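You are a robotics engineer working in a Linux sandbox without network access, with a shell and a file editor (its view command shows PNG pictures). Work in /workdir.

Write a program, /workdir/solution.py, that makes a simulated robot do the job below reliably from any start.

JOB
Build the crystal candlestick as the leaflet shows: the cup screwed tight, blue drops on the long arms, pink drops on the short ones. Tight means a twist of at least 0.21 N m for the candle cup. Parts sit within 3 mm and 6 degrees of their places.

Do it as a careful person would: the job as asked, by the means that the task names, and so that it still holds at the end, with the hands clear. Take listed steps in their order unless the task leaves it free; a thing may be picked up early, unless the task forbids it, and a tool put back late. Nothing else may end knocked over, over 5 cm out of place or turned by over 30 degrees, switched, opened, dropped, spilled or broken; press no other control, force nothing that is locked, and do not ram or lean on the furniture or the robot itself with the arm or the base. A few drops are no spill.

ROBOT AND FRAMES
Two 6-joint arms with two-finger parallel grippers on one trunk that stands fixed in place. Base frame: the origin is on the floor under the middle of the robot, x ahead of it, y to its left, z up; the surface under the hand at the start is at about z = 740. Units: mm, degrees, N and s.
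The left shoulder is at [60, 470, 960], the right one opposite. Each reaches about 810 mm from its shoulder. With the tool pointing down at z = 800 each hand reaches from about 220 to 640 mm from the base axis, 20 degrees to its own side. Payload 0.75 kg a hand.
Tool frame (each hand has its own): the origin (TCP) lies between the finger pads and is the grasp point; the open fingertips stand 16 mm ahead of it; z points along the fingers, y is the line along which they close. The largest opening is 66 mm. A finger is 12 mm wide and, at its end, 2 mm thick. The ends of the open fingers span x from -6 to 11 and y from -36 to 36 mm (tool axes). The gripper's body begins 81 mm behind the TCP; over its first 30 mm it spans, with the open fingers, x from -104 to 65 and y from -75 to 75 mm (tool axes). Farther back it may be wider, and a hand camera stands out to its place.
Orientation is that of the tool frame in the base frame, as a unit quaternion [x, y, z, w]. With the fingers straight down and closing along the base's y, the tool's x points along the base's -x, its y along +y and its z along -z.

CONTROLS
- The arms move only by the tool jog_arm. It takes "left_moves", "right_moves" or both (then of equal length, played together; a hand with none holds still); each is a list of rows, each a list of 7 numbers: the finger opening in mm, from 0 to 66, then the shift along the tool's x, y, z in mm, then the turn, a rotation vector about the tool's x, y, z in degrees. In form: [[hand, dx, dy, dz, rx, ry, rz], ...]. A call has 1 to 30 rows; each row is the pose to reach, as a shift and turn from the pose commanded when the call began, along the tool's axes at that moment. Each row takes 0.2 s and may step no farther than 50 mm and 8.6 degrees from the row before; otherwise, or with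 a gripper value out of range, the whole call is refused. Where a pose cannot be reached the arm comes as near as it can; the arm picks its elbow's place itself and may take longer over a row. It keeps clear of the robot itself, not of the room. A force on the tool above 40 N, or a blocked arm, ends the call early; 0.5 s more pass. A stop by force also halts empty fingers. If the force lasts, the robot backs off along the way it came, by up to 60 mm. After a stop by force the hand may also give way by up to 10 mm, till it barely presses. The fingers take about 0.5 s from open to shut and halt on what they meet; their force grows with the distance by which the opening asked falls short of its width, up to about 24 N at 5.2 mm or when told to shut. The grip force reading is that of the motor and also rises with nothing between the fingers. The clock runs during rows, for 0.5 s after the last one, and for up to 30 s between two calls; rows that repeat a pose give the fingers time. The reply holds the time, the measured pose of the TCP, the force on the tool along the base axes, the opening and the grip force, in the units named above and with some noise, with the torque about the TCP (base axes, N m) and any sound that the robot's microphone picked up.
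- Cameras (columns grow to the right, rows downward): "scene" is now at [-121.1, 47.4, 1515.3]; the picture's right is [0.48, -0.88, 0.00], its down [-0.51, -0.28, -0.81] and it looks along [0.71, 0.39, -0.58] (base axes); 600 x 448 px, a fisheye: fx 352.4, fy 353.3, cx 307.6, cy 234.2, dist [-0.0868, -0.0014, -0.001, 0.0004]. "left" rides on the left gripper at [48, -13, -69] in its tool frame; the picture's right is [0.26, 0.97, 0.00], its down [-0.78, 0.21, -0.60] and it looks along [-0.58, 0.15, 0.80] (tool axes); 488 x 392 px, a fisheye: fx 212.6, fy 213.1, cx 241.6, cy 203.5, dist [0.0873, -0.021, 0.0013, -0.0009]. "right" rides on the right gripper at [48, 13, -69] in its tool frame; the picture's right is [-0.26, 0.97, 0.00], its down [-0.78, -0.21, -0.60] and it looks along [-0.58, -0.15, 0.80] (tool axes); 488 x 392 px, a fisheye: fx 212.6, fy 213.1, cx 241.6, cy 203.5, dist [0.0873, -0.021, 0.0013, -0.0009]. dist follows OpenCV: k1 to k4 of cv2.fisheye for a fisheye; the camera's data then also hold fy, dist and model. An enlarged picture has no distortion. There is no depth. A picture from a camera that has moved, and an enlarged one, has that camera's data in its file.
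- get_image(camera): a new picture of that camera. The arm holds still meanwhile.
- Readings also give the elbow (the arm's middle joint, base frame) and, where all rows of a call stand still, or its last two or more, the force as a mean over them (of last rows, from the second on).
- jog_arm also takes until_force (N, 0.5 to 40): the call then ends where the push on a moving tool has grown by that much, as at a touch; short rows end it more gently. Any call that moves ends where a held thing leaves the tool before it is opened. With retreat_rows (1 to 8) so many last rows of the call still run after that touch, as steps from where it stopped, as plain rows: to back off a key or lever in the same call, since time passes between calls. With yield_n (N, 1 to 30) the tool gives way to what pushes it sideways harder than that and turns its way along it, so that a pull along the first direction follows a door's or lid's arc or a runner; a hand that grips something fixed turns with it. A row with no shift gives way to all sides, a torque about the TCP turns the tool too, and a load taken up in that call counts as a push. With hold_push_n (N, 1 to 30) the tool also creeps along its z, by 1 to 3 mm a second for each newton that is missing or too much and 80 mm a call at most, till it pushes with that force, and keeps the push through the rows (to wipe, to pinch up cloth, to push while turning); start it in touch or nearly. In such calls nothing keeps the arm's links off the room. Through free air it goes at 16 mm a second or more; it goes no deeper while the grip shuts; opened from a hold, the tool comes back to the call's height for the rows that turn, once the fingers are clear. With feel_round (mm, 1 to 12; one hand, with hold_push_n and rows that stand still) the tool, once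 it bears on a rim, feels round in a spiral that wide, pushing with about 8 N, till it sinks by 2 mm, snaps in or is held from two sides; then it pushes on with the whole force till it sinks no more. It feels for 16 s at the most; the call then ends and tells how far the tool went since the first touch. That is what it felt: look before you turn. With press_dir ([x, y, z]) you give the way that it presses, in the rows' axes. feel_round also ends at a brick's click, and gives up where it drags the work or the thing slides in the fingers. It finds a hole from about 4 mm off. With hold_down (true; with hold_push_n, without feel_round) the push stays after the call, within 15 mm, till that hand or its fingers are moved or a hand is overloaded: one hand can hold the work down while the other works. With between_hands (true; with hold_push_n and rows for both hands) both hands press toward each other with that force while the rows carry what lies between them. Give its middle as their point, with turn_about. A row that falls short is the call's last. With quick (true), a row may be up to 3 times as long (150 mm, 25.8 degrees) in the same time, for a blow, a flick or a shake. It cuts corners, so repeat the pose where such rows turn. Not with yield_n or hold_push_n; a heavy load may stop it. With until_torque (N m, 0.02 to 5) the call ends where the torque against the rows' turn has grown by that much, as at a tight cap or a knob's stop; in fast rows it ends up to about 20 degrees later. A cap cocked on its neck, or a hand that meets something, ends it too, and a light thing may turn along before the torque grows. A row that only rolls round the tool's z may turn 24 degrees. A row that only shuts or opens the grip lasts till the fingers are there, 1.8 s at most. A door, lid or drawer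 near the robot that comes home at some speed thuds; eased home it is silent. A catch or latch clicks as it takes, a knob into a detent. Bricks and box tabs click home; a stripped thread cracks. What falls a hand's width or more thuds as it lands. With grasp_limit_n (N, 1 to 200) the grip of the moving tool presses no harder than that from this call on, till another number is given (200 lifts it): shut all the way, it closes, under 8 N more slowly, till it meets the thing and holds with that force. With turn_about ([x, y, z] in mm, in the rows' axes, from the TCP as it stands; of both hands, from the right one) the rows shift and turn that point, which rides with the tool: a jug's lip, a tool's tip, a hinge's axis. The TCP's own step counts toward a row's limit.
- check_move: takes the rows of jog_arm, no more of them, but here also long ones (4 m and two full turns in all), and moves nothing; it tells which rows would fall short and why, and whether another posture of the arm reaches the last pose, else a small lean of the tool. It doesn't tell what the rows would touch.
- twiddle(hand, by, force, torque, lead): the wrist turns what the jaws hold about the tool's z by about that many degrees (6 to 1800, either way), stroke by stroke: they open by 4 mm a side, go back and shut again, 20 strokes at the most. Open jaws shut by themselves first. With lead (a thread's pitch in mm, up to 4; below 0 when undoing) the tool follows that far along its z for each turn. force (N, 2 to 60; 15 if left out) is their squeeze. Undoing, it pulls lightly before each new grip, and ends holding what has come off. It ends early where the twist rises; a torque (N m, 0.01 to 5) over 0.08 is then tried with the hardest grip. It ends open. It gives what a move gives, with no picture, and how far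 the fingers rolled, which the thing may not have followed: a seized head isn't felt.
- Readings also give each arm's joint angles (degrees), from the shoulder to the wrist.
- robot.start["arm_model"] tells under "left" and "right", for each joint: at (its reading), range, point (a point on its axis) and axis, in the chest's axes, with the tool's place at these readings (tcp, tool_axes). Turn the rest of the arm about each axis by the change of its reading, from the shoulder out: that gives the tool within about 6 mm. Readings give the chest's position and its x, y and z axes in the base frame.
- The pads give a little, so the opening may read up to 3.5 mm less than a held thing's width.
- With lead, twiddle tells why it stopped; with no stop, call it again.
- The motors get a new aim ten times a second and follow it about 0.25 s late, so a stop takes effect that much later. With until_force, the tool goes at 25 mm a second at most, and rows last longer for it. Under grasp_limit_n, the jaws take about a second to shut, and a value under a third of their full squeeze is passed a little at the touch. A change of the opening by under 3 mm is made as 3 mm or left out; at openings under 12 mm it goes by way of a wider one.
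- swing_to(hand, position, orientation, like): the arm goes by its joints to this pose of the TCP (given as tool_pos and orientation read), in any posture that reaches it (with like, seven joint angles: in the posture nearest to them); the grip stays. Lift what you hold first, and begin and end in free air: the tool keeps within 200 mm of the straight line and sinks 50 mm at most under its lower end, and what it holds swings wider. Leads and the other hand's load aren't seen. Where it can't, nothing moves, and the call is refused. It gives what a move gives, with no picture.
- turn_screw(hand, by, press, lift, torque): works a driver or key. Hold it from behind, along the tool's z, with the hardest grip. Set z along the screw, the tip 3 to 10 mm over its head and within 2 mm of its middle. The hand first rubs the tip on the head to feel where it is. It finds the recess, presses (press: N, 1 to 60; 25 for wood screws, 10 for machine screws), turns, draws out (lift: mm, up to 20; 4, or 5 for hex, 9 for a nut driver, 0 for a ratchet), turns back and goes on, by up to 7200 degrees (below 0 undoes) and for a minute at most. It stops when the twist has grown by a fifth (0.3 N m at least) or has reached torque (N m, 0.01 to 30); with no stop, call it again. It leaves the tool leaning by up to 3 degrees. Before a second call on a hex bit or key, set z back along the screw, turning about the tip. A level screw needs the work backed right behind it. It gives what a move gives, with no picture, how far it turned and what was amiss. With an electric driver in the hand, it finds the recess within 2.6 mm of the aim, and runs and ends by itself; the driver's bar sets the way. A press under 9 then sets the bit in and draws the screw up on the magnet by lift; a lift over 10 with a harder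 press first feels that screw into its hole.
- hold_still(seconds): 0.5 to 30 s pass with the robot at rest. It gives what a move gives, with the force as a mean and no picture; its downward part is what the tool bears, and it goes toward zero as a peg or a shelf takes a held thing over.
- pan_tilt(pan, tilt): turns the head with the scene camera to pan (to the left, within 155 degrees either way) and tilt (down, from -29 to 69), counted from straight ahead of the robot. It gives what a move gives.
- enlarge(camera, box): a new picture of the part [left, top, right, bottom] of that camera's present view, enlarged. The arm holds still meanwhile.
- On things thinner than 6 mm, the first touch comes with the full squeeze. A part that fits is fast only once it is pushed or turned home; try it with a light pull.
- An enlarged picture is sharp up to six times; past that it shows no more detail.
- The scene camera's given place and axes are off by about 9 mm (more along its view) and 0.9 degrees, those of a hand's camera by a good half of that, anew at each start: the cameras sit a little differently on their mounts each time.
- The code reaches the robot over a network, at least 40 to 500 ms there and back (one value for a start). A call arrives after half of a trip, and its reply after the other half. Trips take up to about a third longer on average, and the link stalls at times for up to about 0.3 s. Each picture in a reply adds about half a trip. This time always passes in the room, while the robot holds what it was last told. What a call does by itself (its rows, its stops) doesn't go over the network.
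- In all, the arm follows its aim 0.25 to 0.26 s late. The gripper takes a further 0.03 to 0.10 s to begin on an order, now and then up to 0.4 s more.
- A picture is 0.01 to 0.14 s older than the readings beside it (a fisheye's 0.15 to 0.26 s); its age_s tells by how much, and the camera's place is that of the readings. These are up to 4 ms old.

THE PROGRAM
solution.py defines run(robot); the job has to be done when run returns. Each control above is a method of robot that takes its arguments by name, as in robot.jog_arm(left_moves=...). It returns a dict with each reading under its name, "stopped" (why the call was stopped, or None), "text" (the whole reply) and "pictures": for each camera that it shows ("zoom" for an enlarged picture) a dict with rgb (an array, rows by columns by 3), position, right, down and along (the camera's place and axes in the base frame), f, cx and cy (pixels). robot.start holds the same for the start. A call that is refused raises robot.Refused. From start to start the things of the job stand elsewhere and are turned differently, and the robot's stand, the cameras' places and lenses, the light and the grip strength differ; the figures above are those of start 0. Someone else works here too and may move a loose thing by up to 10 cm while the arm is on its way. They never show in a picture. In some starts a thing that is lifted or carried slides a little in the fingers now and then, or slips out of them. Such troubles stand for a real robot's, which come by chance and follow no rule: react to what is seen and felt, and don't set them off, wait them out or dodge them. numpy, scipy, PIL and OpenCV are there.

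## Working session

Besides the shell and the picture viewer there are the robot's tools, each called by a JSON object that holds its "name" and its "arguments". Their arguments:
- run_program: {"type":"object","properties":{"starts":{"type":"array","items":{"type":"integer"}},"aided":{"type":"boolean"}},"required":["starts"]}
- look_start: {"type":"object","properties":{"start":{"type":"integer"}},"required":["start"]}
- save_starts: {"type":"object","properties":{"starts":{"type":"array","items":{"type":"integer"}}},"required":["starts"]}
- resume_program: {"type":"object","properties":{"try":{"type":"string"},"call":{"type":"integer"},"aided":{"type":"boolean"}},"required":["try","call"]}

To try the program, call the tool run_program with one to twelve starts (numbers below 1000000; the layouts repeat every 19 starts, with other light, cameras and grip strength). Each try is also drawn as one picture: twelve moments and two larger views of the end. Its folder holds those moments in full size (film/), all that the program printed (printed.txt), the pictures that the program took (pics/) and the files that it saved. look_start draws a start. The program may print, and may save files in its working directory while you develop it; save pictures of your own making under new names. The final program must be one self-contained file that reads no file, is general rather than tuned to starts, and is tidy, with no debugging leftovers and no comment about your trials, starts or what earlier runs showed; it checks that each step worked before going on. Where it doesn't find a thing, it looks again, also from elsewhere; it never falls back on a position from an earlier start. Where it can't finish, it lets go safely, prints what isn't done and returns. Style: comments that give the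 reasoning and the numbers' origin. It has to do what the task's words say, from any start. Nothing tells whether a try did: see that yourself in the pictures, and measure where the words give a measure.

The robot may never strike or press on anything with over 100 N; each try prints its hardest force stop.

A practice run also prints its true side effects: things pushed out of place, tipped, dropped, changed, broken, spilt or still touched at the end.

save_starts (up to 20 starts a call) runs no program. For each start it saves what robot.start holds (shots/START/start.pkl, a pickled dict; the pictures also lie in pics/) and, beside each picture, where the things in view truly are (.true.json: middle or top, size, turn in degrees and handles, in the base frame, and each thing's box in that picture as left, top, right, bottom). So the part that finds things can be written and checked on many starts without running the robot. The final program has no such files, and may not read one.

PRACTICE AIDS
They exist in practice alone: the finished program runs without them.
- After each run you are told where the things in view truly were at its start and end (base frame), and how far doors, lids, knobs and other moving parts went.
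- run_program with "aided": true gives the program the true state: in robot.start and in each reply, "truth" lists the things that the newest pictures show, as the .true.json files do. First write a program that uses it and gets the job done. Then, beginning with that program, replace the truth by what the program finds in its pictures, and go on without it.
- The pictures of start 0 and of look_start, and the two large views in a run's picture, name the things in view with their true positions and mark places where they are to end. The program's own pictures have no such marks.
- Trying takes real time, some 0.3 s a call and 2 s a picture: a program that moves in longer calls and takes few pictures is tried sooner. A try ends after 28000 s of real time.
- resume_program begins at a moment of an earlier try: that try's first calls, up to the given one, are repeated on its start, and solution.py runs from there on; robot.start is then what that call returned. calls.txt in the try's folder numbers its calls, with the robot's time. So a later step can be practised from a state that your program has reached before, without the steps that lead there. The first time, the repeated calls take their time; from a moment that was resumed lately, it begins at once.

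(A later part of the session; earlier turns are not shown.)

{"name": "run_program", "arguments": {"starts": [76,77,78,79,80,81,82,83,84,85,86,87]}}

```text
start 76: the program ran to its end; ended at 1179 s after 658 calls; force stops 0; side effects: none; picture: runs/045_start76/film.png
truly, at the start (base frame, mm): candlestick foot middle [538.0, -27.0, 817.0], turned 3.0 degrees; round stem bead middle [622.0, 87.0, 761.0], turned 55.0 degrees; long stem bead middle [372.0, -216.0, 768.0], turned 149.0 degrees; hook crown middle [496.0, 296.0, 748.0], turned 131.0 degrees; candle middle [405.0, 39.0, 775.0], turned 180.0 degrees; long prism drop middle [497.0, -127.0, 789.0], turned -1.0 degrees; long prism drop middle [543.0, -128.0, 789.0], turned -1.0 degrees; long prism drop middle [589.0, -129.0, 789.0], turned -1.0 degrees; long prism drop middle [635.0, -129.0, 789.0], turned -1.0 degrees; short prism drop middle [459.0, -205.0, 778.0], turned -9.0 degrees; short prism drop middle [504.0, -212.0, 778.0], turned -9.0 degrees; short prism drop middle [549.0, -219.0, 778.0], turned -9.0 degrees; short prism drop middle [595.0, -226.0, 778.0], turned -9.0 degrees; candle cup middle [462.0, 66.0, 755.0], turned -160.0 degrees; drop holder middle [527.0, -215.0, 753.0], turned -99.0 degrees; drop holder middle [566.0, -128.0, 753.0], turned -91.0 degrees
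truly, at the end (base frame, mm): candlestick foot middle [370.0, 58.0, 817.0], turned -40.0 degrees; round stem bead middle [370.0, 58.0, 793.0], turned 23.0 degrees; long stem bead middle [371.0, 58.0, 842.0], turned 177.0 degrees; hook crown middle [370.0, 58.0, 878.0], turned 50.0 degrees; candle middle [370.0, 58.0, 934.0], turned -175.0 degrees; long prism drop middle [312.0, 106.0, 834.0], turned -40.0 degrees; long prism drop middle [322.0, 0.0, 834.0], turned 50.0 degrees; long prism drop middle [429.0, 11.0, 834.0], turned 140.0 degrees; long prism drop middle [418.0, 117.0, 834.0], turned -130.0 degrees; short prism drop middle [424.0, 64.0, 845.0], turned -176.0 degrees; short prism drop middle [365.0, 112.0, 845.0], turned -85.0 degrees; short prism drop middle [315.0, 52.0, 845.0], turned 4.0 degrees; short prism drop middle [376.0, 4.0, 845.0], turned 95.0 degrees; candle cup middle [370.0, 58.0, 901.0], turned -142.0 degrees
The candlestick is built; the cup took 0.30 N m.

start 77: the program ran to its end; ended at 1121 s after 677 calls; force stops 0; side effects: none; picture: runs/045_start77/film.png
truly, at the start (base frame, mm): candlestick foot middle [500.0, -65.0, 817.0], turned 158.0 degrees; round stem bead middle [296.0, 148.0, 761.0], turned -83.0 degrees; long stem bead middle [625.0, -138.0, 768.0], turned -105.0 degrees; hook crown middle [516.0, 168.0, 748.0], turned -60.0 degrees; candle middle [371.0, 23.0, 775.0], turned -159.0 degrees; long prism drop middle [378.0, -181.0, 789.0], turned -4.0 degrees; long prism drop middle [424.0, -184.0, 789.0], turned -4.0 degrees; long prism drop middle [470.0, -187.0, 789.0], turned -4.0 degrees; long prism drop middle [516.0, -189.0, 789.0], turned -4.0 degrees; short prism drop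 middle [432.0, -317.0, 778.0], turned 16.0 degrees; short prism drop middle [476.0, -304.0, 778.0], turned 16.0 degrees; short prism drop middle [520.0, -291.0, 778.0], turned 16.0 degrees; short prism drop middle [564.0, -278.0, 778.0], turned 16.0 degrees; candle cup middle [386.0, -52.0, 755.0], turned -15.0 degrees; drop holder middle [447.0, -185.0, 753.0], turned -94.0 degrees; drop holder middle [498.0, -298.0, 753.0], turned -74.0 degrees
truly, at the end (base frame, mm): candlestick foot middle [320.0, 32.0, 817.0], turned -88.0 degrees; round stem bead middle [321.0, 32.0, 793.0], turned 53.0 degrees; long stem bead middle [320.0, 32.0, 842.0], turned 18.0 degrees; hook crown middle [320.0, 32.0, 878.0], turned 1.0 degrees; candle middle [320.0, 32.0, 934.0], turned -164.0 degrees; long prism drop middle [397.0, 35.0, 834.0], turned -178.0 degrees; long prism drop middle [323.0, -43.0, 834.0], turned 91.0 degrees; long prism drop middle [317.0, 108.0, 834.0], turned -89.0 degrees; long prism drop middle [244.0, 29.0, 834.0], turned 2.0 degrees; short prism drop middle [281.0, 69.0, 845.0], turned -44.0 degrees; short prism drop middle [356.0, 71.0, 845.0], turned -134.0 degrees; short prism drop middle [283.0, -8.0, 845.0], turned 47.0 degrees; short prism drop middle [360.0, -5.0, 845.0], turned 137.0 degrees; candle cup middle [320.0, 32.0, 901.0], turned -63.0 degrees; drop holder middle [499.0, -298.0, 753.0], turned -73.0 degrees; drop holder middle [446.0, -186.0, 753.0], turned -94.0 degrees
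The candlestick is built; the cup took 0.28 N m.

start 78: the program ran to its end; ended at 1057 s after 649 calls; force stops 0; side effects: none; picture: runs/045_start78/film.png
truly, at the start (base frame, mm): candlestick foot middle [331.0, 77.0, 817.0], turned -104.0 degrees; round stem bead middle [207.0, 259.0, 761.0], turned 124.0 degrees; long stem bead middle [465.0, 127.0, 768.0], turned -99.0 degrees; hook crown middle [416.0, 412.0, 748.0], turned 162.0 degrees; candle middle [504.0, -12.0, 775.0], turned -14.0 degrees; long prism drop middle [286.0, -47.0, 789.0], turned 3.0 degrees; long prism drop middle [332.0, -45.0, 789.0], turned 3.0 degrees; long prism drop middle [378.0, -43.0, 789.0], turned 3.0 degrees; long prism drop middle [424.0, -40.0, 789.0], turned 3.0 degrees; short prism drop middle [312.0, -143.0, 778.0], turned -13.0 degrees; short prism drop middle [357.0, -153.0, 778.0], turned -13.0 degrees; short prism drop middle [401.0, -164.0, 778.0], turned -13.0 degrees; short prism drop middle [446.0, -175.0, 778.0], turned -13.0 degrees; candle cup middle [415.0, 203.0, 755.0], turned -48.0 degrees; drop holder middle [379.0, -159.0, 753.0], turned -103.0 degrees; drop holder middle [355.0, -44.0, 753.0], turned -87.0 degrees
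truly, at the end (base frame, mm): candlestick foot middle [307.0, 147.0, 817.0], turned -45.0 degrees; round stem bead middle [307.0, 147.0, 793.0], turned -30.0 degrees; long stem bead middle [307.0, 147.0, 842.0], turned -81.0 degrees; hook crown middle [307.0, 147.0, 878.0], turned 135.0 degrees; candle middle [307.0, 147.0, 934.0], turned -23.0 degrees; long prism drop middle [253.0, 200.0, 834.0], turned -46.0 degrees; long prism drop middle [360.0, 94.0, 834.0], turned 134.0 degrees; long prism drop middle [359.0, 201.0, 834.0], turned -135.0 degrees; long prism drop middle [253.0, 94.0, 834.0], turned 45.0 degrees; short prism drop middle [253.0, 146.0, 845.0], turned 0.0 degrees; candle cup middle [307.0, 147.0, 901.0], turned -52.0 degrees; sample sign middle [600.0, 418.0, 757.0], turned -84.0 degrees
The candlestick is built; the cup took 0.28 N m.

start 79: the program ran to its end; ended at 1172 s after 686 calls; force stops 4, the hardest at 40 N; side effects: none; picture: runs/045_start79/film.png
truly, at the start (base frame, mm): candlestick foot middle [469.0, 9.0, 817.0], turned -93.0 degrees; round stem bead middle [582.0, -11.0, 761.0], turned -121.0 degrees; long stem bead middle [499.0, -339.0, 768.0], turned 83.0 degrees; hook crown middle [464.0, 249.0, 748.0], turned 167.0 degrees; candle middle [346.0, -32.0, 775.0], turned 165.0 degrees; long prism drop middle [314.0, -106.0, 789.0], turned -10.0 degrees; long prism drop middle [359.0, -114.0, 789.0], turned -10.0 degrees; long prism drop middle [404.0, -123.0, 789.0], turned -10.0 degrees; long prism drop middle [450.0, -131.0, 789.0], turned -10.0 degrees; short prism drop middle [427.0, -209.0, 778.0], turned -8.0 degrees; short prism drop middle [473.0, -216.0, 778.0], turned -8.0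 degrees; short prism drop middle [518.0, -222.0, 778.0], turned -8.0 degrees; short prism drop middle [564.0, -229.0, 778.0], turned -8.0 degrees; candle cup middle [599.0, -99.0, 755.0], turned -108.0 degrees; drop holder middle [382.0, -118.0, 753.0], turned -100.0 degrees; drop holder middle [496.0, -219.0, 753.0], turned -98.0 degrees
truly, at the end (base frame, mm): candlestick foot middle [320.0, 116.0, 817.0], turned 118.0 degrees; round stem bead middle [320.0, 116.0, 793.0], turned 147.0 degrees; long stem bead middle [321.0, 115.0, 842.0], turned -52.0 degrees; hook crown middle [320.0, 116.0, 878.0], turned 27.0 degrees; candle middle [321.0, 116.0, 934.0], turned 86.0 degrees; long prism drop middle [285.0, 183.0, 834.0], turned -63.0 degrees; long prism drop middle [355.0, 50.0, 834.0], turned 117.0 degrees; long prism drop middle [253.0, 80.0, 834.0], turned 28.0 degrees; long prism drop middle [386.0, 151.0, 834.0], turned -153.0 degrees; short prism drop middle [372.0, 100.0, 845.0], turned 161.0 degrees; short prism drop middle [336.0, 169.0, 845.0], turned -109.0 degrees; short prism drop middle [268.0, 131.0, 845.0], turned -18.0 degrees; short prism drop middle [305.0, 64.0, 845.0], turned 72.0 degrees; candle cup middle [320.0, 116.0, 901.0], turned 157.0 degrees; drop holder middle [493.0, -220.0, 753.0], turned -98.0 degrees
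Could not stand the foot within reach: the left arm was stopped: stopped in row 3 (left hand): the force on the tool passed its limit at 40 N (the readings are from after the stop); the commanded pose is now the measured one.
Could not clear the hands: the left arm was stopped: stopped in row 3 (left hand): the force on the tool passed its limit at 40 N (the readings are from after the stop); the commanded pose is now the measured one.
Could not clear the hands: the left arm was stopped: stopped in row 5 (left hand): the force on the tool passed its limit at 40 N (the readings are from after the stop); the commanded pose is now the measured one.
Could not clear the hands: the left arm was stopped: stopped in row 4 (left hand): the force on the tool passed its limit at 40 N (the readings are from after the stop); the commanded pose is now the measured one.
The candlestick is built; the cup took 0.30 N m.

start 80: the program ran to its end; ended at 1243 s after 628 calls; force stops 0; side effects: none; picture: runs/045_start80/film.png
truly, at the start (base frame, mm): candlestick foot middle [350.0, 0.0, 817.0], turned 79.0 degrees; round stem bead middle [298.0, 157.0, 761.0], turned -14.0 degrees; long stem bead middle [390.0, 118.0, 768.0], turned 117.0 degrees; hook crown middle [526.0, 115.0, 748.0], turned -96.0 degrees; candle middle [560.0, -15.0, 775.0], turned 91.0 degrees; long prism drop middle [460.0, -112.0, 789.0], turned 1.0 degrees; long prism drop middle [506.0, -111.0, 789.0], turned 1.0 degrees; long prism drop middle [552.0, -110.0, 789.0], turned 1.0 degrees; long prism drop middle [598.0, -110.0, 789.0], turned 1.0 degrees; short prism drop middle [427.0, -213.0, 778.0], turned -13.0 degrees; short prism drop middle [472.0, -223.0, 778.0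], turned -13.0 degrees; short prism drop middle [516.0, -234.0, 778.0], turned -13.0 degrees; short prism drop middle [561.0, -245.0, 778.0], turned -13.0 degrees; candle cup middle [482.0, -14.0, 755.0], turned 64.0 degrees; drop holder middle [494.0, -229.0, 753.0], turned -103.0 degrees; drop holder middle [529.0, -111.0, 753.0], turned -89.0 degrees
truly, at the end (base frame, mm): candlestick foot middle [313.0, 28.0, 817.0], turned 107.0 degrees; round stem bead middle [313.0, 28.0, 793.0], turned 85.0 degrees; long stem bead middle [314.0, 28.0, 842.0], turned 130.0 degrees; hook crown middle [314.0, 28.0, 878.0], turned -73.0 degrees; candle middle [313.0, 28.0, 934.0], turned 105.0 degrees; long prism drop middle [337.0, -43.0, 834.0], turned 107.0 degrees; long prism drop middle [386.0, 52.0, 834.0], turned -163.0 degrees; long prism drop middle [290.0, 100.0, 834.0], turned -73.0 degrees; long prism drop middle [241.0, 4.0, 834.0], turned 17.0 degrees; short prism drop middle [265.0, 52.0, 845.0], turned -28.0 degrees; short prism drop middle [338.0, 76.0, 845.0], turned -118.0 degrees; short prism drop middle [289.0, -22.0, 845.0], turned 62.0 degrees; short prism drop middle [362.0, 3.0, 845.0], turned 152.0 degrees; candle cup middle [313.0, 28.0, 901.0], turned 100.0 degrees; drop holder middle [495.0, -228.0, 753.0], turned -104.0 degrees
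The candlestick is built; the cup took 0.28 N m.

start 81: the program ran to its end; ended at 1214 s after 745 calls; force stops 0; side effects: none; picture: runs/045_start81/film.png
truly, at the start (base frame, mm): candlestick foot middle [550.0, 22.0, 817.0], turned 178.0 degrees; round stem bead middle [314.0, 107.0, 761.0], turned 152.0 degrees; long stem bead middle [572.0, -76.0, 768.0], turned -78.0 degrees; hook crown middle [465.0, 279.0, 748.0], turned 156.0 degrees; candle middle [355.0, -187.0, 775.0], turned 172.0 degrees; long prism drop middle [305.0, -111.0, 789.0], turned 28.0 degrees; long prism drop middle [346.0, -90.0, 789.0], turned 28.0 degrees; long prism drop middle [387.0, -68.0, 789.0], turned 28.0 degrees; long prism drop middle [427.0, -47.0, 789.0], turned 28.0 degrees; short prism drop middle [431.0, -284.0, 778.0], turned 22.0 degrees; short prism drop middle [473.0, -266.0, 778.0], turned 22.0 degrees; short prism drop middle [516.0, -249.0, 778.0], turned 22.0 degrees; short prism drop middle [558.0, -232.0, 778.0], turned 22.0 degrees; candle cup middle [428.0, 34.0, 755.0], turned 89.0 degrees; drop holder middle [366.0, -79.0, 753.0], turned -62.0 degrees; drop holder middle [495.0, -258.0, 753.0], turned -68.0 degrees
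truly, at the end (base frame, mm): candlestick foot middle [326.0, 115.0, 817.0], turned 137.0 degrees; round stem bead middle [326.0, 116.0, 793.0], turned -170.0 degrees; long stem bead middle [325.0, 115.0, 842.0], turned -128.0 degrees; hook crown middle [325.0, 115.0, 878.0], turned 47.0 degrees; candle middle [326.0, 115.0, 934.0], turned -112.0 degrees; long prism drop middle [268.0, 167.0, 834.0], turned -43.0 degrees; long prism drop middle [274.0, 60.0, 834.0], turned 46.0 degrees; long prism drop middle [382.0, 63.0, 834.0], turned 137.0 degrees; long prism drop middle [377.0, 171.0, 834.0], turned -134.0 degrees; short prism drop middle [380.0, 118.0, 845.0], turned -179.0 degrees; short prism drop middle [323.0, 169.0, 845.0], turned -89.0 degrees; short prism drop middle [272.0, 113.0, 845.0], turned 1.0 degrees; short prism drop middle [327.0, 60.0, 845.0], turned 92.0 degrees; candle cup middle [326.0, 115.0, 901.0], turned -20.0 degrees; drop holder middle [499.0, -256.0, 753.0], turned -68.0 degrees
Could not stand the foot within reach: the cup is not where it was.
The candlestick is built; the cup took 0.28 N m.

start 82: the program ran to its end; ended at 1493 s after 710 calls; force stops 0; side effects: none; picture: runs/045_start82/film.png
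truly, at the start (base frame, mm): candlestick foot middle [444.0, 65.0, 817.0], turned 82.0 degrees; round stem bead middle [317.0, 161.0, 761.0], turned 4.0 degrees; long stem bead middle [294.0, -294.0, 768.0], turned -91.0 degrees; hook crown middle [505.0, 289.0, 748.0], turned -67.0 degrees; candle middle [455.0, -36.0, 775.0], turned -22.0 degrees; long prism drop middle [330.0, -128.0, 789.0], turned 9.0 degrees; long prism drop middle [375.0, -121.0, 789.0], turned 9.0 degrees; long prism drop middle [421.0, -115.0, 789.0], turned 9.0 degrees; long prism drop middle [466.0, -108.0, 789.0], turned 9.0 degrees; short prism drop middle [367.0, -206.0, 778.0], turned -11.0 degrees; short prism drop middle [412.0, -215.0, 778.0], turned -11.0 degrees; short prism drop middle [457.0, -224.0, 778.0], turned -11.0 degrees; short prism drop middle [502.0, -233.0, 778.0], turned -11.0 degrees; candle cup middle [290.0, -21.0, 755.0], turned -50.0 degrees; drop holder middle [398.0, -118.0, 753.0], turned -81.0 degrees; drop holder middle [435.0, -219.0, 753.0], turned -101.0 degrees
truly, at the end (base frame, mm): candlestick foot middle [427.0, 120.0, 817.0], turned -68.0 degrees; round stem bead middle [427.0, 120.0, 793.0], turned 171.0 degrees; long stem bead middle [427.0, 120.0, 842.0], turned 27.0 degrees; hook crown middle [427.0, 120.0, 878.0], turned 112.0 degrees; candle middle [427.0, 120.0, 934.0], turned 16.0 degrees; long prism drop middle [398.0, 190.0, 834.0], turned -69.0 degrees; long prism drop middle [359.0, 91.0, 834.0], turned 21.0 degrees; long prism drop middle [456.0, 50.0, 834.0], turned 112.0 degrees; long prism drop middle [497.0, 149.0, 834.0], turned -158.0 degrees; short prism drop middle [478.0, 99.0, 845.0], turned 157.0 degrees; short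 prism drop middle [448.0, 171.0, 845.0], turned -114.0 degrees; short prism drop middle [378.0, 140.0, 845.0], turned -24.0 degrees; short prism drop middle [407.0, 70.0, 845.0], turned 66.0 degrees; candle cup middle [427.0, 120.0, 901.0], turned -179.0 degrees; drop holder middle [434.0, -222.0, 753.0], turned -101.0 degrees
The candlestick is built; the cup took 0.29 N m.

start 83: the program ran to its end; ended at 1399 s after 744 calls; force stops 0; side effects: none; picture: runs/045_start83/film.png
truly, at the start (base frame, mm): candlestick foot middle [554.0, 59.0, 817.0], turned -110.0 degrees; round stem bead middle [302.0, 259.0, 761.0], turned -116.0 degrees; long stem bead middle [326.0, -194.0, 768.0], turned -122.0 degrees; hook crown middle [459.0, 283.0, 748.0], turned 98.0 degrees; candle middle [331.0, 121.0, 775.0], turned -80.0 degrees; long prism drop middle [313.0, 3.0, 789.0], turned -26.0 degrees; long prism drop middle [354.0, -17.0, 789.0], turned -26.0 degrees; long prism drop middle [395.0, -38.0, 789.0], turned -26.0 degrees; long prism drop middle [436.0, -58.0, 789.0], turned -26.0 degrees; short prism drop middle [424.0, -230.0, 778.0], turned 11.0 degrees; short prism drop middle [469.0, -221.0, 778.0], turned 11.0 degrees; short prism drop middle [515.0, -212.0, 778.0], turned 11.0 degrees; short prism drop middle [560.0, -203.0, 778.0], turned 11.0 degrees; candle cup middle [406.0, 84.0, 755.0], turned -9.0 degrees; drop holder middle [374.0, -27.0, 753.0], turned -116.0 degrees; drop holder middle [492.0, -216.0, 753.0], turned -79.0 degrees
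truly, at the end (base frame, mm): candlestick foot middle [316.0, 184.0, 817.0], turned -158.0 degrees; round stem bead middle [316.0, 184.0, 793.0], turned -83.0 degrees; long stem bead middle [316.0, 184.0, 842.0], turned -168.0 degrees; hook crown middle [316.0, 184.0, 878.0], turned 22.0 degrees; candle middle [316.0, 184.0, 934.0], turned -99.0 degrees; long prism drop middle [344.0, 113.0, 834.0], turned -68.0 degrees; long prism drop middle [247.0, 156.0, 834.0], turned 22.0 degrees; long prism drop middle [386.0, 214.0, 834.0], turned -158.0 degrees; long prism drop middle [288.0, 254.0, 834.0], turned -68.0 degrees; short prism drop middle [366.0, 164.0, 845.0], turned 156.0 degrees; short prism drop middle [336.0, 234.0, 845.0], turned -114.0 degrees; short prism drop middle [266.0, 205.0, 845.0], turned -24.0 degrees; short prism drop middle [296.0, 135.0, 845.0], turned 66.0 degrees; candle cup middle [316.0, 184.0, 901.0], turned -74.0 degrees; drop holder middle [492.0, -217.0, 753.0], turned -79.0 degrees
Could not put on the round bead: the foot is not where it was.
The candlestick is built; the cup took 0.35 N m.

start 84: the program ran to its end; ended at 1310 s after 642 calls; force stops 0; side effects: none; picture: runs/045_start84/film.png
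truly, at the start (base frame, mm): candlestick foot middle [399.0, 54.0, 817.0], turned 1.0 degrees; round stem bead middle [397.0, 225.0, 761.0], turned -103.0 degrees; long stem bead middle [527.0, 25.0, 768.0], turned -26.0 degrees; hook crown middle [562.0, 247.0, 748.0], turned 82.0 degrees; candle middle [611.0, 94.0, 775.0], turned 73.0 degrees; long prism drop middle [503.0, -91.0, 789.0], turned -2.0 degrees; short prism drop middle [309.0, -233.0, 778.0], turned -17.0 degrees; short prism drop middle [353.0, -246.0, 778.0], turned -17.0 degrees; short prism drop middle [397.0, -260.0, 778.0], turned -17.0 degrees; short prism drop middle [441.0, -273.0, 778.0], turned -17.0 degrees; candle cup middle [324.0, -145.0, 755.0], turned 102.0 degrees; drop holder middle [375.0, -253.0, 753.0], turned -107.0 degrees; drop holder middle [572.0, -94.0, 753.0], turned -92.0 degrees
truly, at the end (base frame, mm): candlestick foot middle [311.0, 87.0, 817.0], turned -48.0 degrees; round stem bead middle [311.0, 87.0, 793.0], turned 92.0 degrees; long stem bead middle [311.0, 87.0, 842.0], turned -58.0 degrees; hook crown middle [311.0, 87.0, 878.0], turned -48.0 degrees; candle middle [311.0, 87.0, 934.0], turned 43.0 degrees; long prism drop middle [256.0, 36.0, 834.0], turned 42.0 degrees; long prism drop middle [363.0, 30.0, 834.0], turned 131.0 degrees; long prism drop middle [367.0, 138.0, 834.0], turned -138.0 degrees; long prism drop middle [260.0, 142.0, 834.0], turned -49.0 degrees; short prism drop middle [313.0, 142.0, 845.0], turned -93.0 degrees; short prism drop middle [258.0, 89.0, 845.0], turned -3.0 degrees; short prism drop middle [309.0, 33.0, 845.0], turned 87.0 degrees; candle cup middle [311.0, 87.0, 901.0], turned 79.0 degrees; drop holder middle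 [374.0, -253.0, 753.0], turned -107.0 degrees
Could not stand the foot within reach: the foot is not where it was.
The candlestick is built; the cup took 0.28 N m.

start 85: the program ran to its end; ended at 1384 s after 717 calls; force stops 0; side effects: none; picture: runs/045_start85/film.png
truly, at the start (base frame, mm): candlestick foot middle [525.0, -2.0, 817.0], turned 157.0 degrees; round stem bead middle [346.0, 54.0, 761.0], turned -131.0 degrees; long stem bead middle [632.0, -129.0, 768.0], turned 3.0 degrees; hook crown middle [533.0, 240.0, 748.0], turned 23.0 degrees; candle middle [368.0, -76.0, 775.0], turned 72.0 degrees; long prism drop middle [467.0, -192.0, 789.0], turned -7.0 degrees; long prism drop middle [513.0, -197.0, 789.0], turned -7.0 degrees; long prism drop middle [559.0, -202.0, 789.0], turned -7.0 degrees; long prism drop middle [604.0, -207.0, 789.0], turned -7.0 degrees; short prism drop middle [333.0, -298.0, 778.0], turned 10.0 degrees; short prism drop middle [378.0, -290.0, 778.0], turned 10.0 degrees; short prism drop middle [424.0, -282.0, 778.0], turned 10.0 degrees; short prism drop middle [469.0, -275.0, 778.0], turned 10.0 degrees; candle cup middle [313.0, -49.0, 755.0], turned 166.0 degrees; drop holder middle [401.0, -286.0, 753.0], turned -80.0 degrees; drop holder middle [536.0, -199.0, 753.0], turned -97.0 degrees
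truly, at the end (base frame, mm): candlestick foot middle [322.0, 124.0, 817.0], turned 23.0 degrees; round stem bead middle [322.0, 125.0, 793.0], turned -131.0 degrees; long stem bead middle [322.0, 124.0, 842.0], turned -24.0 degrees; hook crown middle [322.0, 124.0, 878.0], turned -157.0 degrees; candle middle [322.0, 124.0, 934.0], turned 49.0 degrees; long prism drop middle [292.0, 193.0, 834.0], turned -67.0 degrees; long prism drop middle [252.0, 94.0, 834.0], turned 22.0 degrees; long prism drop middle [351.0, 55.0, 834.0], turned 113.0 degrees; long prism drop middle [393.0, 155.0, 834.0], turned -158.0 degrees; short prism drop middle [342.0, 175.0, 845.0], turned -112.0 degrees; short prism drop middle [271.0, 145.0, 845.0], turned -23.0 degrees; short prism drop middle [302.0, 75.0, 845.0], turned 67.0 degrees; candle cup middle [322.0, 124.0, 901.0], turned -3.0 degrees; drop holder middle [399.0, -287.0, 753.0], turned -80.0 degrees
The candlestick is built; the cup took 0.33 N m.

start 86: the program ran to its end; ended at 1126 s after 661 calls; force stops 0; side effects: none; picture: runs/045_start86/film.png
truly, at the start (base frame, mm): candlestick foot middle [544.0, 20.0, 817.0], turned -164.0 degrees; round stem bead middle [318.0, 161.0, 761.0], turned -98.0 degrees; long stem bead middle [350.0, 7.0, 768.0], turned -18.0 degrees; hook crown middle [477.0, 246.0, 748.0], turned 89.0 degrees; candle middle [586.0, -289.0, 775.0], turned -93.0 degrees; long prism drop middle [404.0, -104.0, 789.0], turned 5.0 degrees; long prism drop middle [450.0, -100.0, 789.0], turned 5.0 degrees; long prism drop middle [496.0, -95.0, 789.0], turned 5.0 degrees; long prism drop middle [541.0, -91.0, 789.0], turned 5.0 degrees; short prism drop middle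 [436.0, -180.0, 778.0], turned 0.0 degrees; short prism drop middle [482.0, -180.0, 778.0], turned 0.0 degrees; short prism drop middle [528.0, -181.0, 778.0], turned 0.0 degrees; short prism drop middle [574.0, -181.0, 778.0], turned 0.0 degrees; candle cup middle [347.0, -199.0, 755.0], turned 46.0 degrees; drop holder middle [473.0, -97.0, 753.0], turned -85.0 degrees; drop holder middle [505.0, -180.0, 753.0], turned -90.0 degrees
truly, at the end (base frame, mm): candlestick foot middle [337.0, 123.0, 817.0], turned 13.0 degrees; round stem bead middle [337.0, 122.0, 793.0], turned -80.0 degrees; long stem bead middle [337.0, 122.0, 842.0], turned -140.0 degrees; hook crown middle [337.0, 123.0, 878.0], turned -78.0 degrees; candle middle [337.0, 123.0, 934.0], turned -100.0 degrees; long prism drop middle [319.0, 197.0, 834.0], turned -78.0 degrees; long prism drop middle [263.0, 105.0, 834.0], turned 12.0 degrees; long prism drop middle [354.0, 48.0, 834.0], turned 102.0 degrees; long prism drop middle [411.0, 140.0, 834.0], turned -167.0 degrees; short prism drop middle [365.0, 169.0, 845.0], turned -124.0 degrees; short prism drop middle [383.0, 94.0, 845.0], turned 147.0 degrees; short prism drop middle [291.0, 151.0, 845.0], turned -32.0 degrees; short prism drop middle [308.0, 76.0, 845.0], turned 57.0 degrees; candle cup middle [337.0, 123.0, 901.0], turned -160.0 degrees
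The candlestick is built; the cup took 0.28 N m.

start 87: the program ran to its end; ended at 1256 s after 708 calls; force stops 1, the hardest at 40 N; side effects: none; picture: runs/045_start87/film.png
truly, at the start (base frame, mm): candlestick foot middle [403.0, 22.0, 817.0], turned 13.0 degrees; round stem bead middle [467.0, 177.0, 761.0], turned -71.0 degrees; long stem bead middle [277.0, -224.0, 768.0], turned -116.0 degrees; hook crown middle [379.0, 375.0, 748.0], turned -102.0 degrees; candle middle [403.0, 118.0, 775.0], turned -114.0 degrees; long prism drop middle [380.0, -136.0, 789.0], turned 10.0 degrees; long prism drop middle [426.0, -127.0, 789.0], turned 10.0 degrees; long prism drop middle [471.0, -119.0, 789.0], turned 10.0 degrees; long prism drop middle [516.0, -111.0, 789.0], turned 10.0 degrees; short prism drop middle [377.0, -235.0, 778.0], turned 12.0 degrees; short prism drop middle [422.0, -226.0, 778.0], turned 12.0 degrees; short prism drop middle [467.0, -217.0, 778.0], turned 12.0 degrees; short prism drop middle [512.0, -208.0, 778.0], turned 12.0 degrees; candle cup middle [564.0, 83.0, 755.0], turned 28.0 degrees; drop holder middle [448.0, -123.0, 753.0], turned -80.0 degrees; drop holder middle [445.0, -221.0, 753.0], turned -78.0 degrees
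truly, at the end (base frame, mm): candlestick foot middle [336.0, 64.0, 817.0], turned -44.0 degrees; round stem bead middle [336.0, 64.0, 793.0], turned -48.0 degrees; long stem bead middle [336.0, 63.0, 842.0], turned 100.0 degrees; hook crown middle [336.0, 64.0, 878.0], turned 136.0 degrees; candle middle [336.0, 64.0, 934.0], turned 164.0 degrees; long prism drop middle [280.0, 116.0, 834.0], turned -44.0 degrees; long prism drop middle [283.0, 8.0, 834.0], turned 46.0 degrees; long prism drop middle [391.0, 12.0, 834.0], turned 135.0 degrees; long prism drop middle [388.0, 120.0, 834.0], turned -134.0 degrees; short prism drop middle [388.0, 66.0, 845.0], turned -180.0 degrees; short prism drop middle [334.0, 118.0, 845.0], turned -89.0 degrees; short prism drop middle [281.0, 62.0, 845.0], turned 1.0 degrees; short prism drop middle [338.0, 9.0, 845.0], turned 90.0 degrees; candle cup middle [336.0, 64.0, 901.0], turned -82.0 degrees; drop holder middle [444.0, -223.0, 753.0], turned -78.0 degrees
Could not stand the foot within reach: the left arm was stopped: stopped in row 3 (left hand): the force on the tool passed its limit at 40 N (the readings are from after the stop); the commanded pose is now the measured one.
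Could not stand the foot within reach: the foot is not where it was.
The candlestick is built; the cup took 0.28 N m.
```

```bash
cd /workdir; head -c 600 runs/045_start79/calls.txt; echo; grep -n -i "stop" runs/045_start79/calls.txt | head; grep -n -i "stop" runs/045_start87/calls.txt | head -3; ls runs/045_start79/film | head -20; ls runs/045_start79/pics | wc -l; ls runs/045_start79/pics | sed -n 1,12p; cat src/z_dbg.py
```

```text
1 1.5 s pan_tilt
2 1.6 s get_image
3 3.5 s swing_to
4 5.2 s swing_to
5 5.3 s enlarge
6 5.5 s enlarge
7 12.8 s jog_arm
8 14.2 s jog_arm
9 14.3 s get_image
10 14.4 s enlarge
11 15.2 s enlarge
12 15.5 s enlarge
13 19.3 s jog_arm
14 21.2 s jog_arm
15 21.3 s enlarge
16 21.9 s enlarge
17 22.1 s enlarge
18 22.4 s enlarge
19 28.8 s jog_arm
20 28.9 s enlarge
21 29.1 s enlarge
22 29.3 s enlarge
23 33.5 s jog_arm
24 37.5 s jog_arm
25 37.5 s enlarge
26 41.6 s jog_arm
27 45.2 s jog_arm
28 45.3 s enlarge
29 50.7 s jog_arm
30 54.9 s jog_arm
31 56.3 s jog_arm
32 56.4 s get_image
33 56.5 s enlarge
34 57.3 s en
00_0s.png
01_45s.png
02_89s.png
03_129s.png
04_191s.png
05_270s.png
06_379s.png
07_520s.png
08_724s.png
09_855s.png
10_1000s.png
11_1172s.png
526
000_left.json
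000_left.png
000_right.json
000_right.png
000_scene.json
000_scene.png
002_scene.json
002_scene.png
005_zoom.json
005_zoom.png
006_zoom.json
006_zoom.png
class DBG:  #D
    ims=[]; quiet=False; save=False; n=0; tag=''  #D
    log=None  #D
    @classmethod  #D
    def out(c,*a,**k):  #D
        if c.save and not c.log: c.log=open('log.txt','w')  #D
        print(*a,file=c.log,flush=True)  #D
    @classmethod  #D
    def say(c,*a):  #D
        c.out(*[np.round(x,1) if isinstance(x,(np.ndarray,float)) and not (isinstance(x,float) and abs(x)<1) else x for x in a],flush=True)  #D
    @classmethod  #D
    def fit(c,pic,thing,o,found,good,L):  #D
        if 'miss' not in L or len(o)<20:  #D
            if not c.quiet: c.out('   fit',pic.camera.name,thing.kind,'too few',len(o))  #D
            return  #D
        if c.quiet==2 or (pic.camera.name=='scene' and c.save and L['doubt'][0,0]>100): return  #D
        c.n+=1  #D
        if c.save: import pickle; h=pic.camera; c.fits.append(dict(n=c.n,pic=c.pics,kind=thing.kind,cam=h.name,eye=h.eye,pose=thing.pose,white=h.white,held=bool(thing.hand),tool=getattr(h,'tool',None),w=getattr(h,'opening',0),truth=c.truth)); c.n%5 or pickle.dump(c.fits,open('fits.pkl','wb'))  #D
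        if not c.quiet: c.out('   fit#%d %s %s n%d found %.2f col %.2f mah %.1f %s'%(c.n,pic.camera.name,thing.kind,len(o),found,o.colour_share(),L['pull']@L['twist'],'' if good else 'REJECTED'),(L['twist']/[1,1,1,DEG,DEG,DEG]).round(1),c.true(thing) if good and thing.kind!='fingers' else '')  #D
        im=np.ascontiguousarray((np.clip(pic.rgb[...,::-1]*.8,0,1)**.8*255).astype(np.uint8))  #D
        for p,e,k,b in zip(o.pixels,L['miss'],L['contrast'],o.blur): cv2.circle(im,tuple(np.round(p*8).astype(int)),7,(0,255,0) if abs(e)<2*b and k>.04 else (0,0,255),-1,cv2.LINE_AA,3)  #D
        cv2.putText(im,'%d %s %.2f %s'%(c.n,thing.kind,found,'' if good else 'NO'),(4,40),0,.8,(255,0,255),2)  #D
        if c.save: cv2.imwrite('f%03d.jpg'%c.n,im)  #D
        else: c.ims.append(im)  #D
    moves=[]; fits=[]; pics=0  #D
    @classmethod  #D
    def error(c,why):  #D
        import traceback  #D
        if not isinstance(why,Setback): c.out('SETBACK EXCEPTION',traceback.format_exc())  #D
    @classmethod  #D
    def move(c,h,before,n,o):  #D
        import pickle  #D
        c.moves.append(dict(side=h.name,before=before,q=h.q,aim=h.aim,wanted=h.wanted,way=h.way.copy(),n=n,o=o,payload=h.payload,F=h.reply[h.name+'_contact_force'],T=h.reply[h.name+'_ft_torque'],clock=h.reply['clock'],w=h.opening))  #D
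        if h.reply['stopped']: c.out('      call',o,'STOP:',h.reply['stopped'],'F',h.reply[h.name+'_contact_force'],'T',h.reply[h.name+'_ft_torque'],[(k,v) for k,v in h.reply.items() if k[:4] not in('left','righ','text','trut','pict','cloc','stop','ches','head')])  #D
        if c.save and len(c.moves)%10==0: pickle.dump(c.moves,open('moves.pkl','wb'))  #D
    truth=None  #D
    KIND={'candlestick foot':'foot','round stem bead':'round bead','long stem bead':'long bead','hook crown':'crown','candle':'candle','long prism drop':'blue','short prism drop':'pink','candle cup':'cup','drop holder':'holder'}  #D
    @classmethod  #D
    def final(c,job):  #D
        import pickle; c.step('END'); pickle.dump(c.fits,open('fits.pkl','wb')); pickle.dump(c.moves,open('moves.pkl','wb'))  #D
        if c.truth: [c.say('   final',t.kind,c.rel(job,t)) for t in job.world.things if t.built_in]  #D
    @classmethod  #D
    def start(c,robot):  #D
        import time  #D
        c.save=True; np.set_printoptions(suppress=True,linewidth=200,precision=2); c.calls=c.clock=0  #D
        class R:  #D
            def __getattr__(s,n):  #D
                f=getattr(robot,n)  #D
                if n in('start','Refused'): return f  #D
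                def g(**k):  #D
                    r=f(**k); c.calls+=1; c.pics+=n=='enlarge'; c.truth=r.get('truth') or c.truth; c.clock=r.get('clock',getattr(c,'clock',0)); return r  #D
                return g  #D
        c.raw=R(); return c.raw  #D
    @classmethod  #D
    def step(c,*a):  #D
        c.say('== call %d t %.0f'%(c.calls,c.clock),*a)  #D
    @classmethod  #D
    def mark(c,job,name,number=None):  #D
        import pickle  #D
        c.step('MARK',name,number); G=globals()  #D
        class P(pickle.Pickler):  #D
            def persistent_id(s,o): return 'robot' if o is job.robot else 'NOWHERE' if o is NOWHERE else o.__name__ if isinstance(o,type) and G.get(o.__name__) is o else None  #D
        for h in job.hands: h.reply={k:v for k,v in h.reply.items() if k not in('pictures','arm_model')}  #D
        for h in job.hands+[job.head]: h.lens=dict(h.lens,rgb=np.zeros(h.lens['rgb'].shape[:2]+(0,),np.uint8))  #D
        P(open('ck%d.pkl'%c.calls,'wb')).dump((job,number,c.calls))  #D
    @classmethod  #D
    def load(c,robot,data):  #D
        import pickle,io,zlib,base64  #D
        G=globals()  #D
        class U(pickle.Unpickler):  #D
            def persistent_load(s,n): return robot if n=='robot' else G[n]  #D
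        job,number,c.calls=U(io.BytesIO(zlib.decompress(base64.b64decode(data)))).load(); c.clock=0  #D
        return job,number  #D
    @classmethod  #D
    def rel(c,job,t):  #D
        if not c.truth: return ''  #D
        c.raw.get_image(camera='scene'); m=[u for u in c.truth if c.KIND.get(u['name'])==t.kind]; f=[u for u in c.truth if c.KIND.get(u['name'])=='foot']  #D
        if not m or not f: return 'TRUE unseen'  #D
        u=min(m,key=lambda u:np.linalg.norm(u['centre']-carry(t.pose,[0,0,u['size'][2]/2]))); f=f[0]; d=np.array(u['centre'])-f['centre']; z=u['centre'][2]-740  #D
        if t.kind in DROP_HEIGHT: d=np.array(u['centre'])-np.mean([v['centre'] for v in c.truth if c.KIND.get(v['name']) in('crown','cup')] or [f['centre']],0)  #D
        if t.kind in DROP_HEIGHT: return 'TRUE r-L %.1f off %.1f ringz %.1f yaw %.0f tilt %s/%s'%(np.hypot(*d[:2])-ARM_LENGTH[t.kind],wrapped(heading(d)-f['yaw']*DEG,45*DEG)*np.hypot(*d[:2]),z+u['size'][2]/2-140,wrapped(u['yaw']-f['yaw'],45),u['tilt'],f['tilt'])  #D
        return 'TRUE %s z %.1f yaw %.0f tilt %s/%s foot %s %.0f'%(d[:2],z-u['size'][2]/2,wrapped(u['yaw']-f['yaw'],360),u['tilt'],f['tilt'],f['centre'][:2],f['yaw'])  #D
    @classmethod  #D
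    def true(c,t):  #D
        m=[u for u in c.truth or [] if c.KIND.get(u['name'])==('holder' if 'holder' in t.kind else t.kind)]  #D
        if not m: return ''  #D
        p=carry(t.pose,[0,0,m[0]['size'][2]/2]); u=min(m,key=lambda u:np.linalg.norm(u['centre']-p))  #D
        return ' err %s yaw %.0f tilt %.0f/%s'%((p-u['centre']).round(1),wrapped(t.yaw/DEG-u['yaw'],90),lean_of(t.pose)/DEG,u['tilt'])  #D
```

```bash
cd /workdir && cat > dev/chk.py <<'E'
# dev only: checks end truth typed from the run replies: crown x y yaw | blue x y yaw ... | pink ...
import numpy as np,sys
D={
74:((327,68,132),[(274,124,-47),(272,16,42),(379,12,132),(383,119,-138)],[(380,66,177),(328,121,-93),(272,69,-2),(326,13,87)]),
75:((316,9,13),[(389,27,-167),(297,83,-77),(331,-64,-77),(241,-9,13)],[(270,36,-32),(343,55,-122),(288,-38,58),(362,-20,148)]),
76:((370,58,50),[(312,106,-40),(322,0,50),(429,11,140),(418,117,-130)],[(424,64,-176),(365,112,-85),(315,52,4),(376,4,95)]),
77:((320,32,1),[(397,35,-178),(323,-43,91),(317,108,-89),(244,29,2)],[(281,69,-44),(356,71,-134),(283,-8,47),(360,-5,137)]),
78:((307,147,135),[(253,200,-46),(360,94,134),(359,201,-135),(253,94,45)],[(253,146,0)]),
79:((320,116,27),[(285,183,-63),(355,50,117),(253,80,28),(386,151,-153)],[(372,100,161),(336,169,-109),(268,131,-18),(305,64,72)]),
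80:((314,28,-73),[(337,-43,107),(386,52,-163),(290,100,-73),(241,4,17)],[(265,52,-28),(338,76,-118),(289,-22,62),(362,3,152)]),
81:((325,115,47),[(268,167,-43),(274,60,46),(382,63,137),(377,171,-134)],[(380,118,-179),(323,169,-89),(272,113,1),(327,60,92)]),
82:((427,120,112),[(398,190,-69),(359,91,21),(456,50,112),(497,149,-158)],[(478,99,157),(448,171,-114),(378,140,-24),(407,70,66)]),
83:((316,184,22),[(344,113,-68),(247,156,22),(386,214,-158),(288,254,-68)],[(366,164,156),(336,234,-114),(266,205,-24),(296,135,66)]),
84:((311,87,-48),[(256,36,42),(363,30,131),(367,138,-138),(260,142,-49)],[(313,142,-93),(258,89,-3),(309,33,87)]),
85:((322,124,-157),[(292,193,-67),(252,94,22),(351,55,113),(393,155,-158)],[(342,175,-112),(271,145,-23),(302,75,67)]),
86:((337,123,-78),[(319,197,-78),(263,105,12),(354,48,102),(411,140,-167)],[(365,169,-124),(383,94,147),(291,151,-32),(308,76,57)]),
87:((336,64,136),[(280,116,-44),(283,8,46),(391,12,135),(388,120,-134)],[(388,66,-180),(334,118,-89),(281,62,1),(338,9,90)]),
}
def chk(D):
  for s,(c,b,p) in D.items():
    out=[];ang=[]
    for L,r,o in((b,76,0),(p,54,45)):
        for x,y,yaw in L:
            v=np.array([x-c[0],y-c[1]]); a=np.degrees(np.arctan2(v[1],v[0])); k=round((a-c[2]-o)/90); t=np.radians(c[2]+o+90*k)
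            out.append(np.linalg.norm(v-r*np.array([np.cos(t),np.sin(t)]))); ang.append(abs((yaw-np.degrees(t)+90)%180-90))
    print(s,len(out),'max off %.1f'%max(out),'max yaw %.0f'%max(ang),np.round(out,1))
if __name__=='__main__': chk(D)
E
python3 dev/chk.py
```

```text
74 8 max off 2.2 max yaw 1 [2.2 1.9 1.2 0.5 1.2 2.  2.1 2.1]
75 8 max off 2.3 max yaw 0 [1.4 1.9 2.3 1.3 1.6 1.6 1.4 0.4]
76 8 max off 2.0 max yaw 1 [0.9 0.9 2.  1.2 1.3 0.4 1.8 1.3]
77 8 max off 2.0 max yaw 1 [2.  1.9 1.7 1.7 0.5 1.5 1.3 1.3]
78 5 max off 1.8 max yaw 1 [0.8 1.  1.8 0.8 1. ]
79 8 max off 1.8 max yaw 1 [0.9 1.8 1.7 1.8 0.9 1.8 1.8 1.8]
80 8 max off 2.3 max yaw 0 [1.9 1.9 1.9 1.8 1.9 1.4 2.3 0.5]
81 8 max off 1.5 max yaw 1 [1.4 1.  1.4 0.4 1.5 0.1 1.  1. ]
82 8 max off 2.5 max yaw 1 [0.7 2.5 0.7 0.7 1.3 1.3 1.3 1.1]
83 8 max off 1.6 max yaw 1 [0.7 1.5 1.6 0.7 1.1 1.1 0.3 1.3]
84 7 max off 1.5 max yaw 1 [1.5 1.3 0.5 1.5 1.4 1.2 0.8]
85 7 max off 1.7 max yaw 1 [1.  0.3 1.2 1.7 1.  1.2 1.1]
86 8 max off 2.2 max yaw 1 [2.2 2.2 1.4 1.2 1.6 0.8 1.6 1.8]
87 8 max off 2.3 max yaw 1 [1.5 1.3 0.9 1.5 2.3 1.1 1.5 1.5]
```

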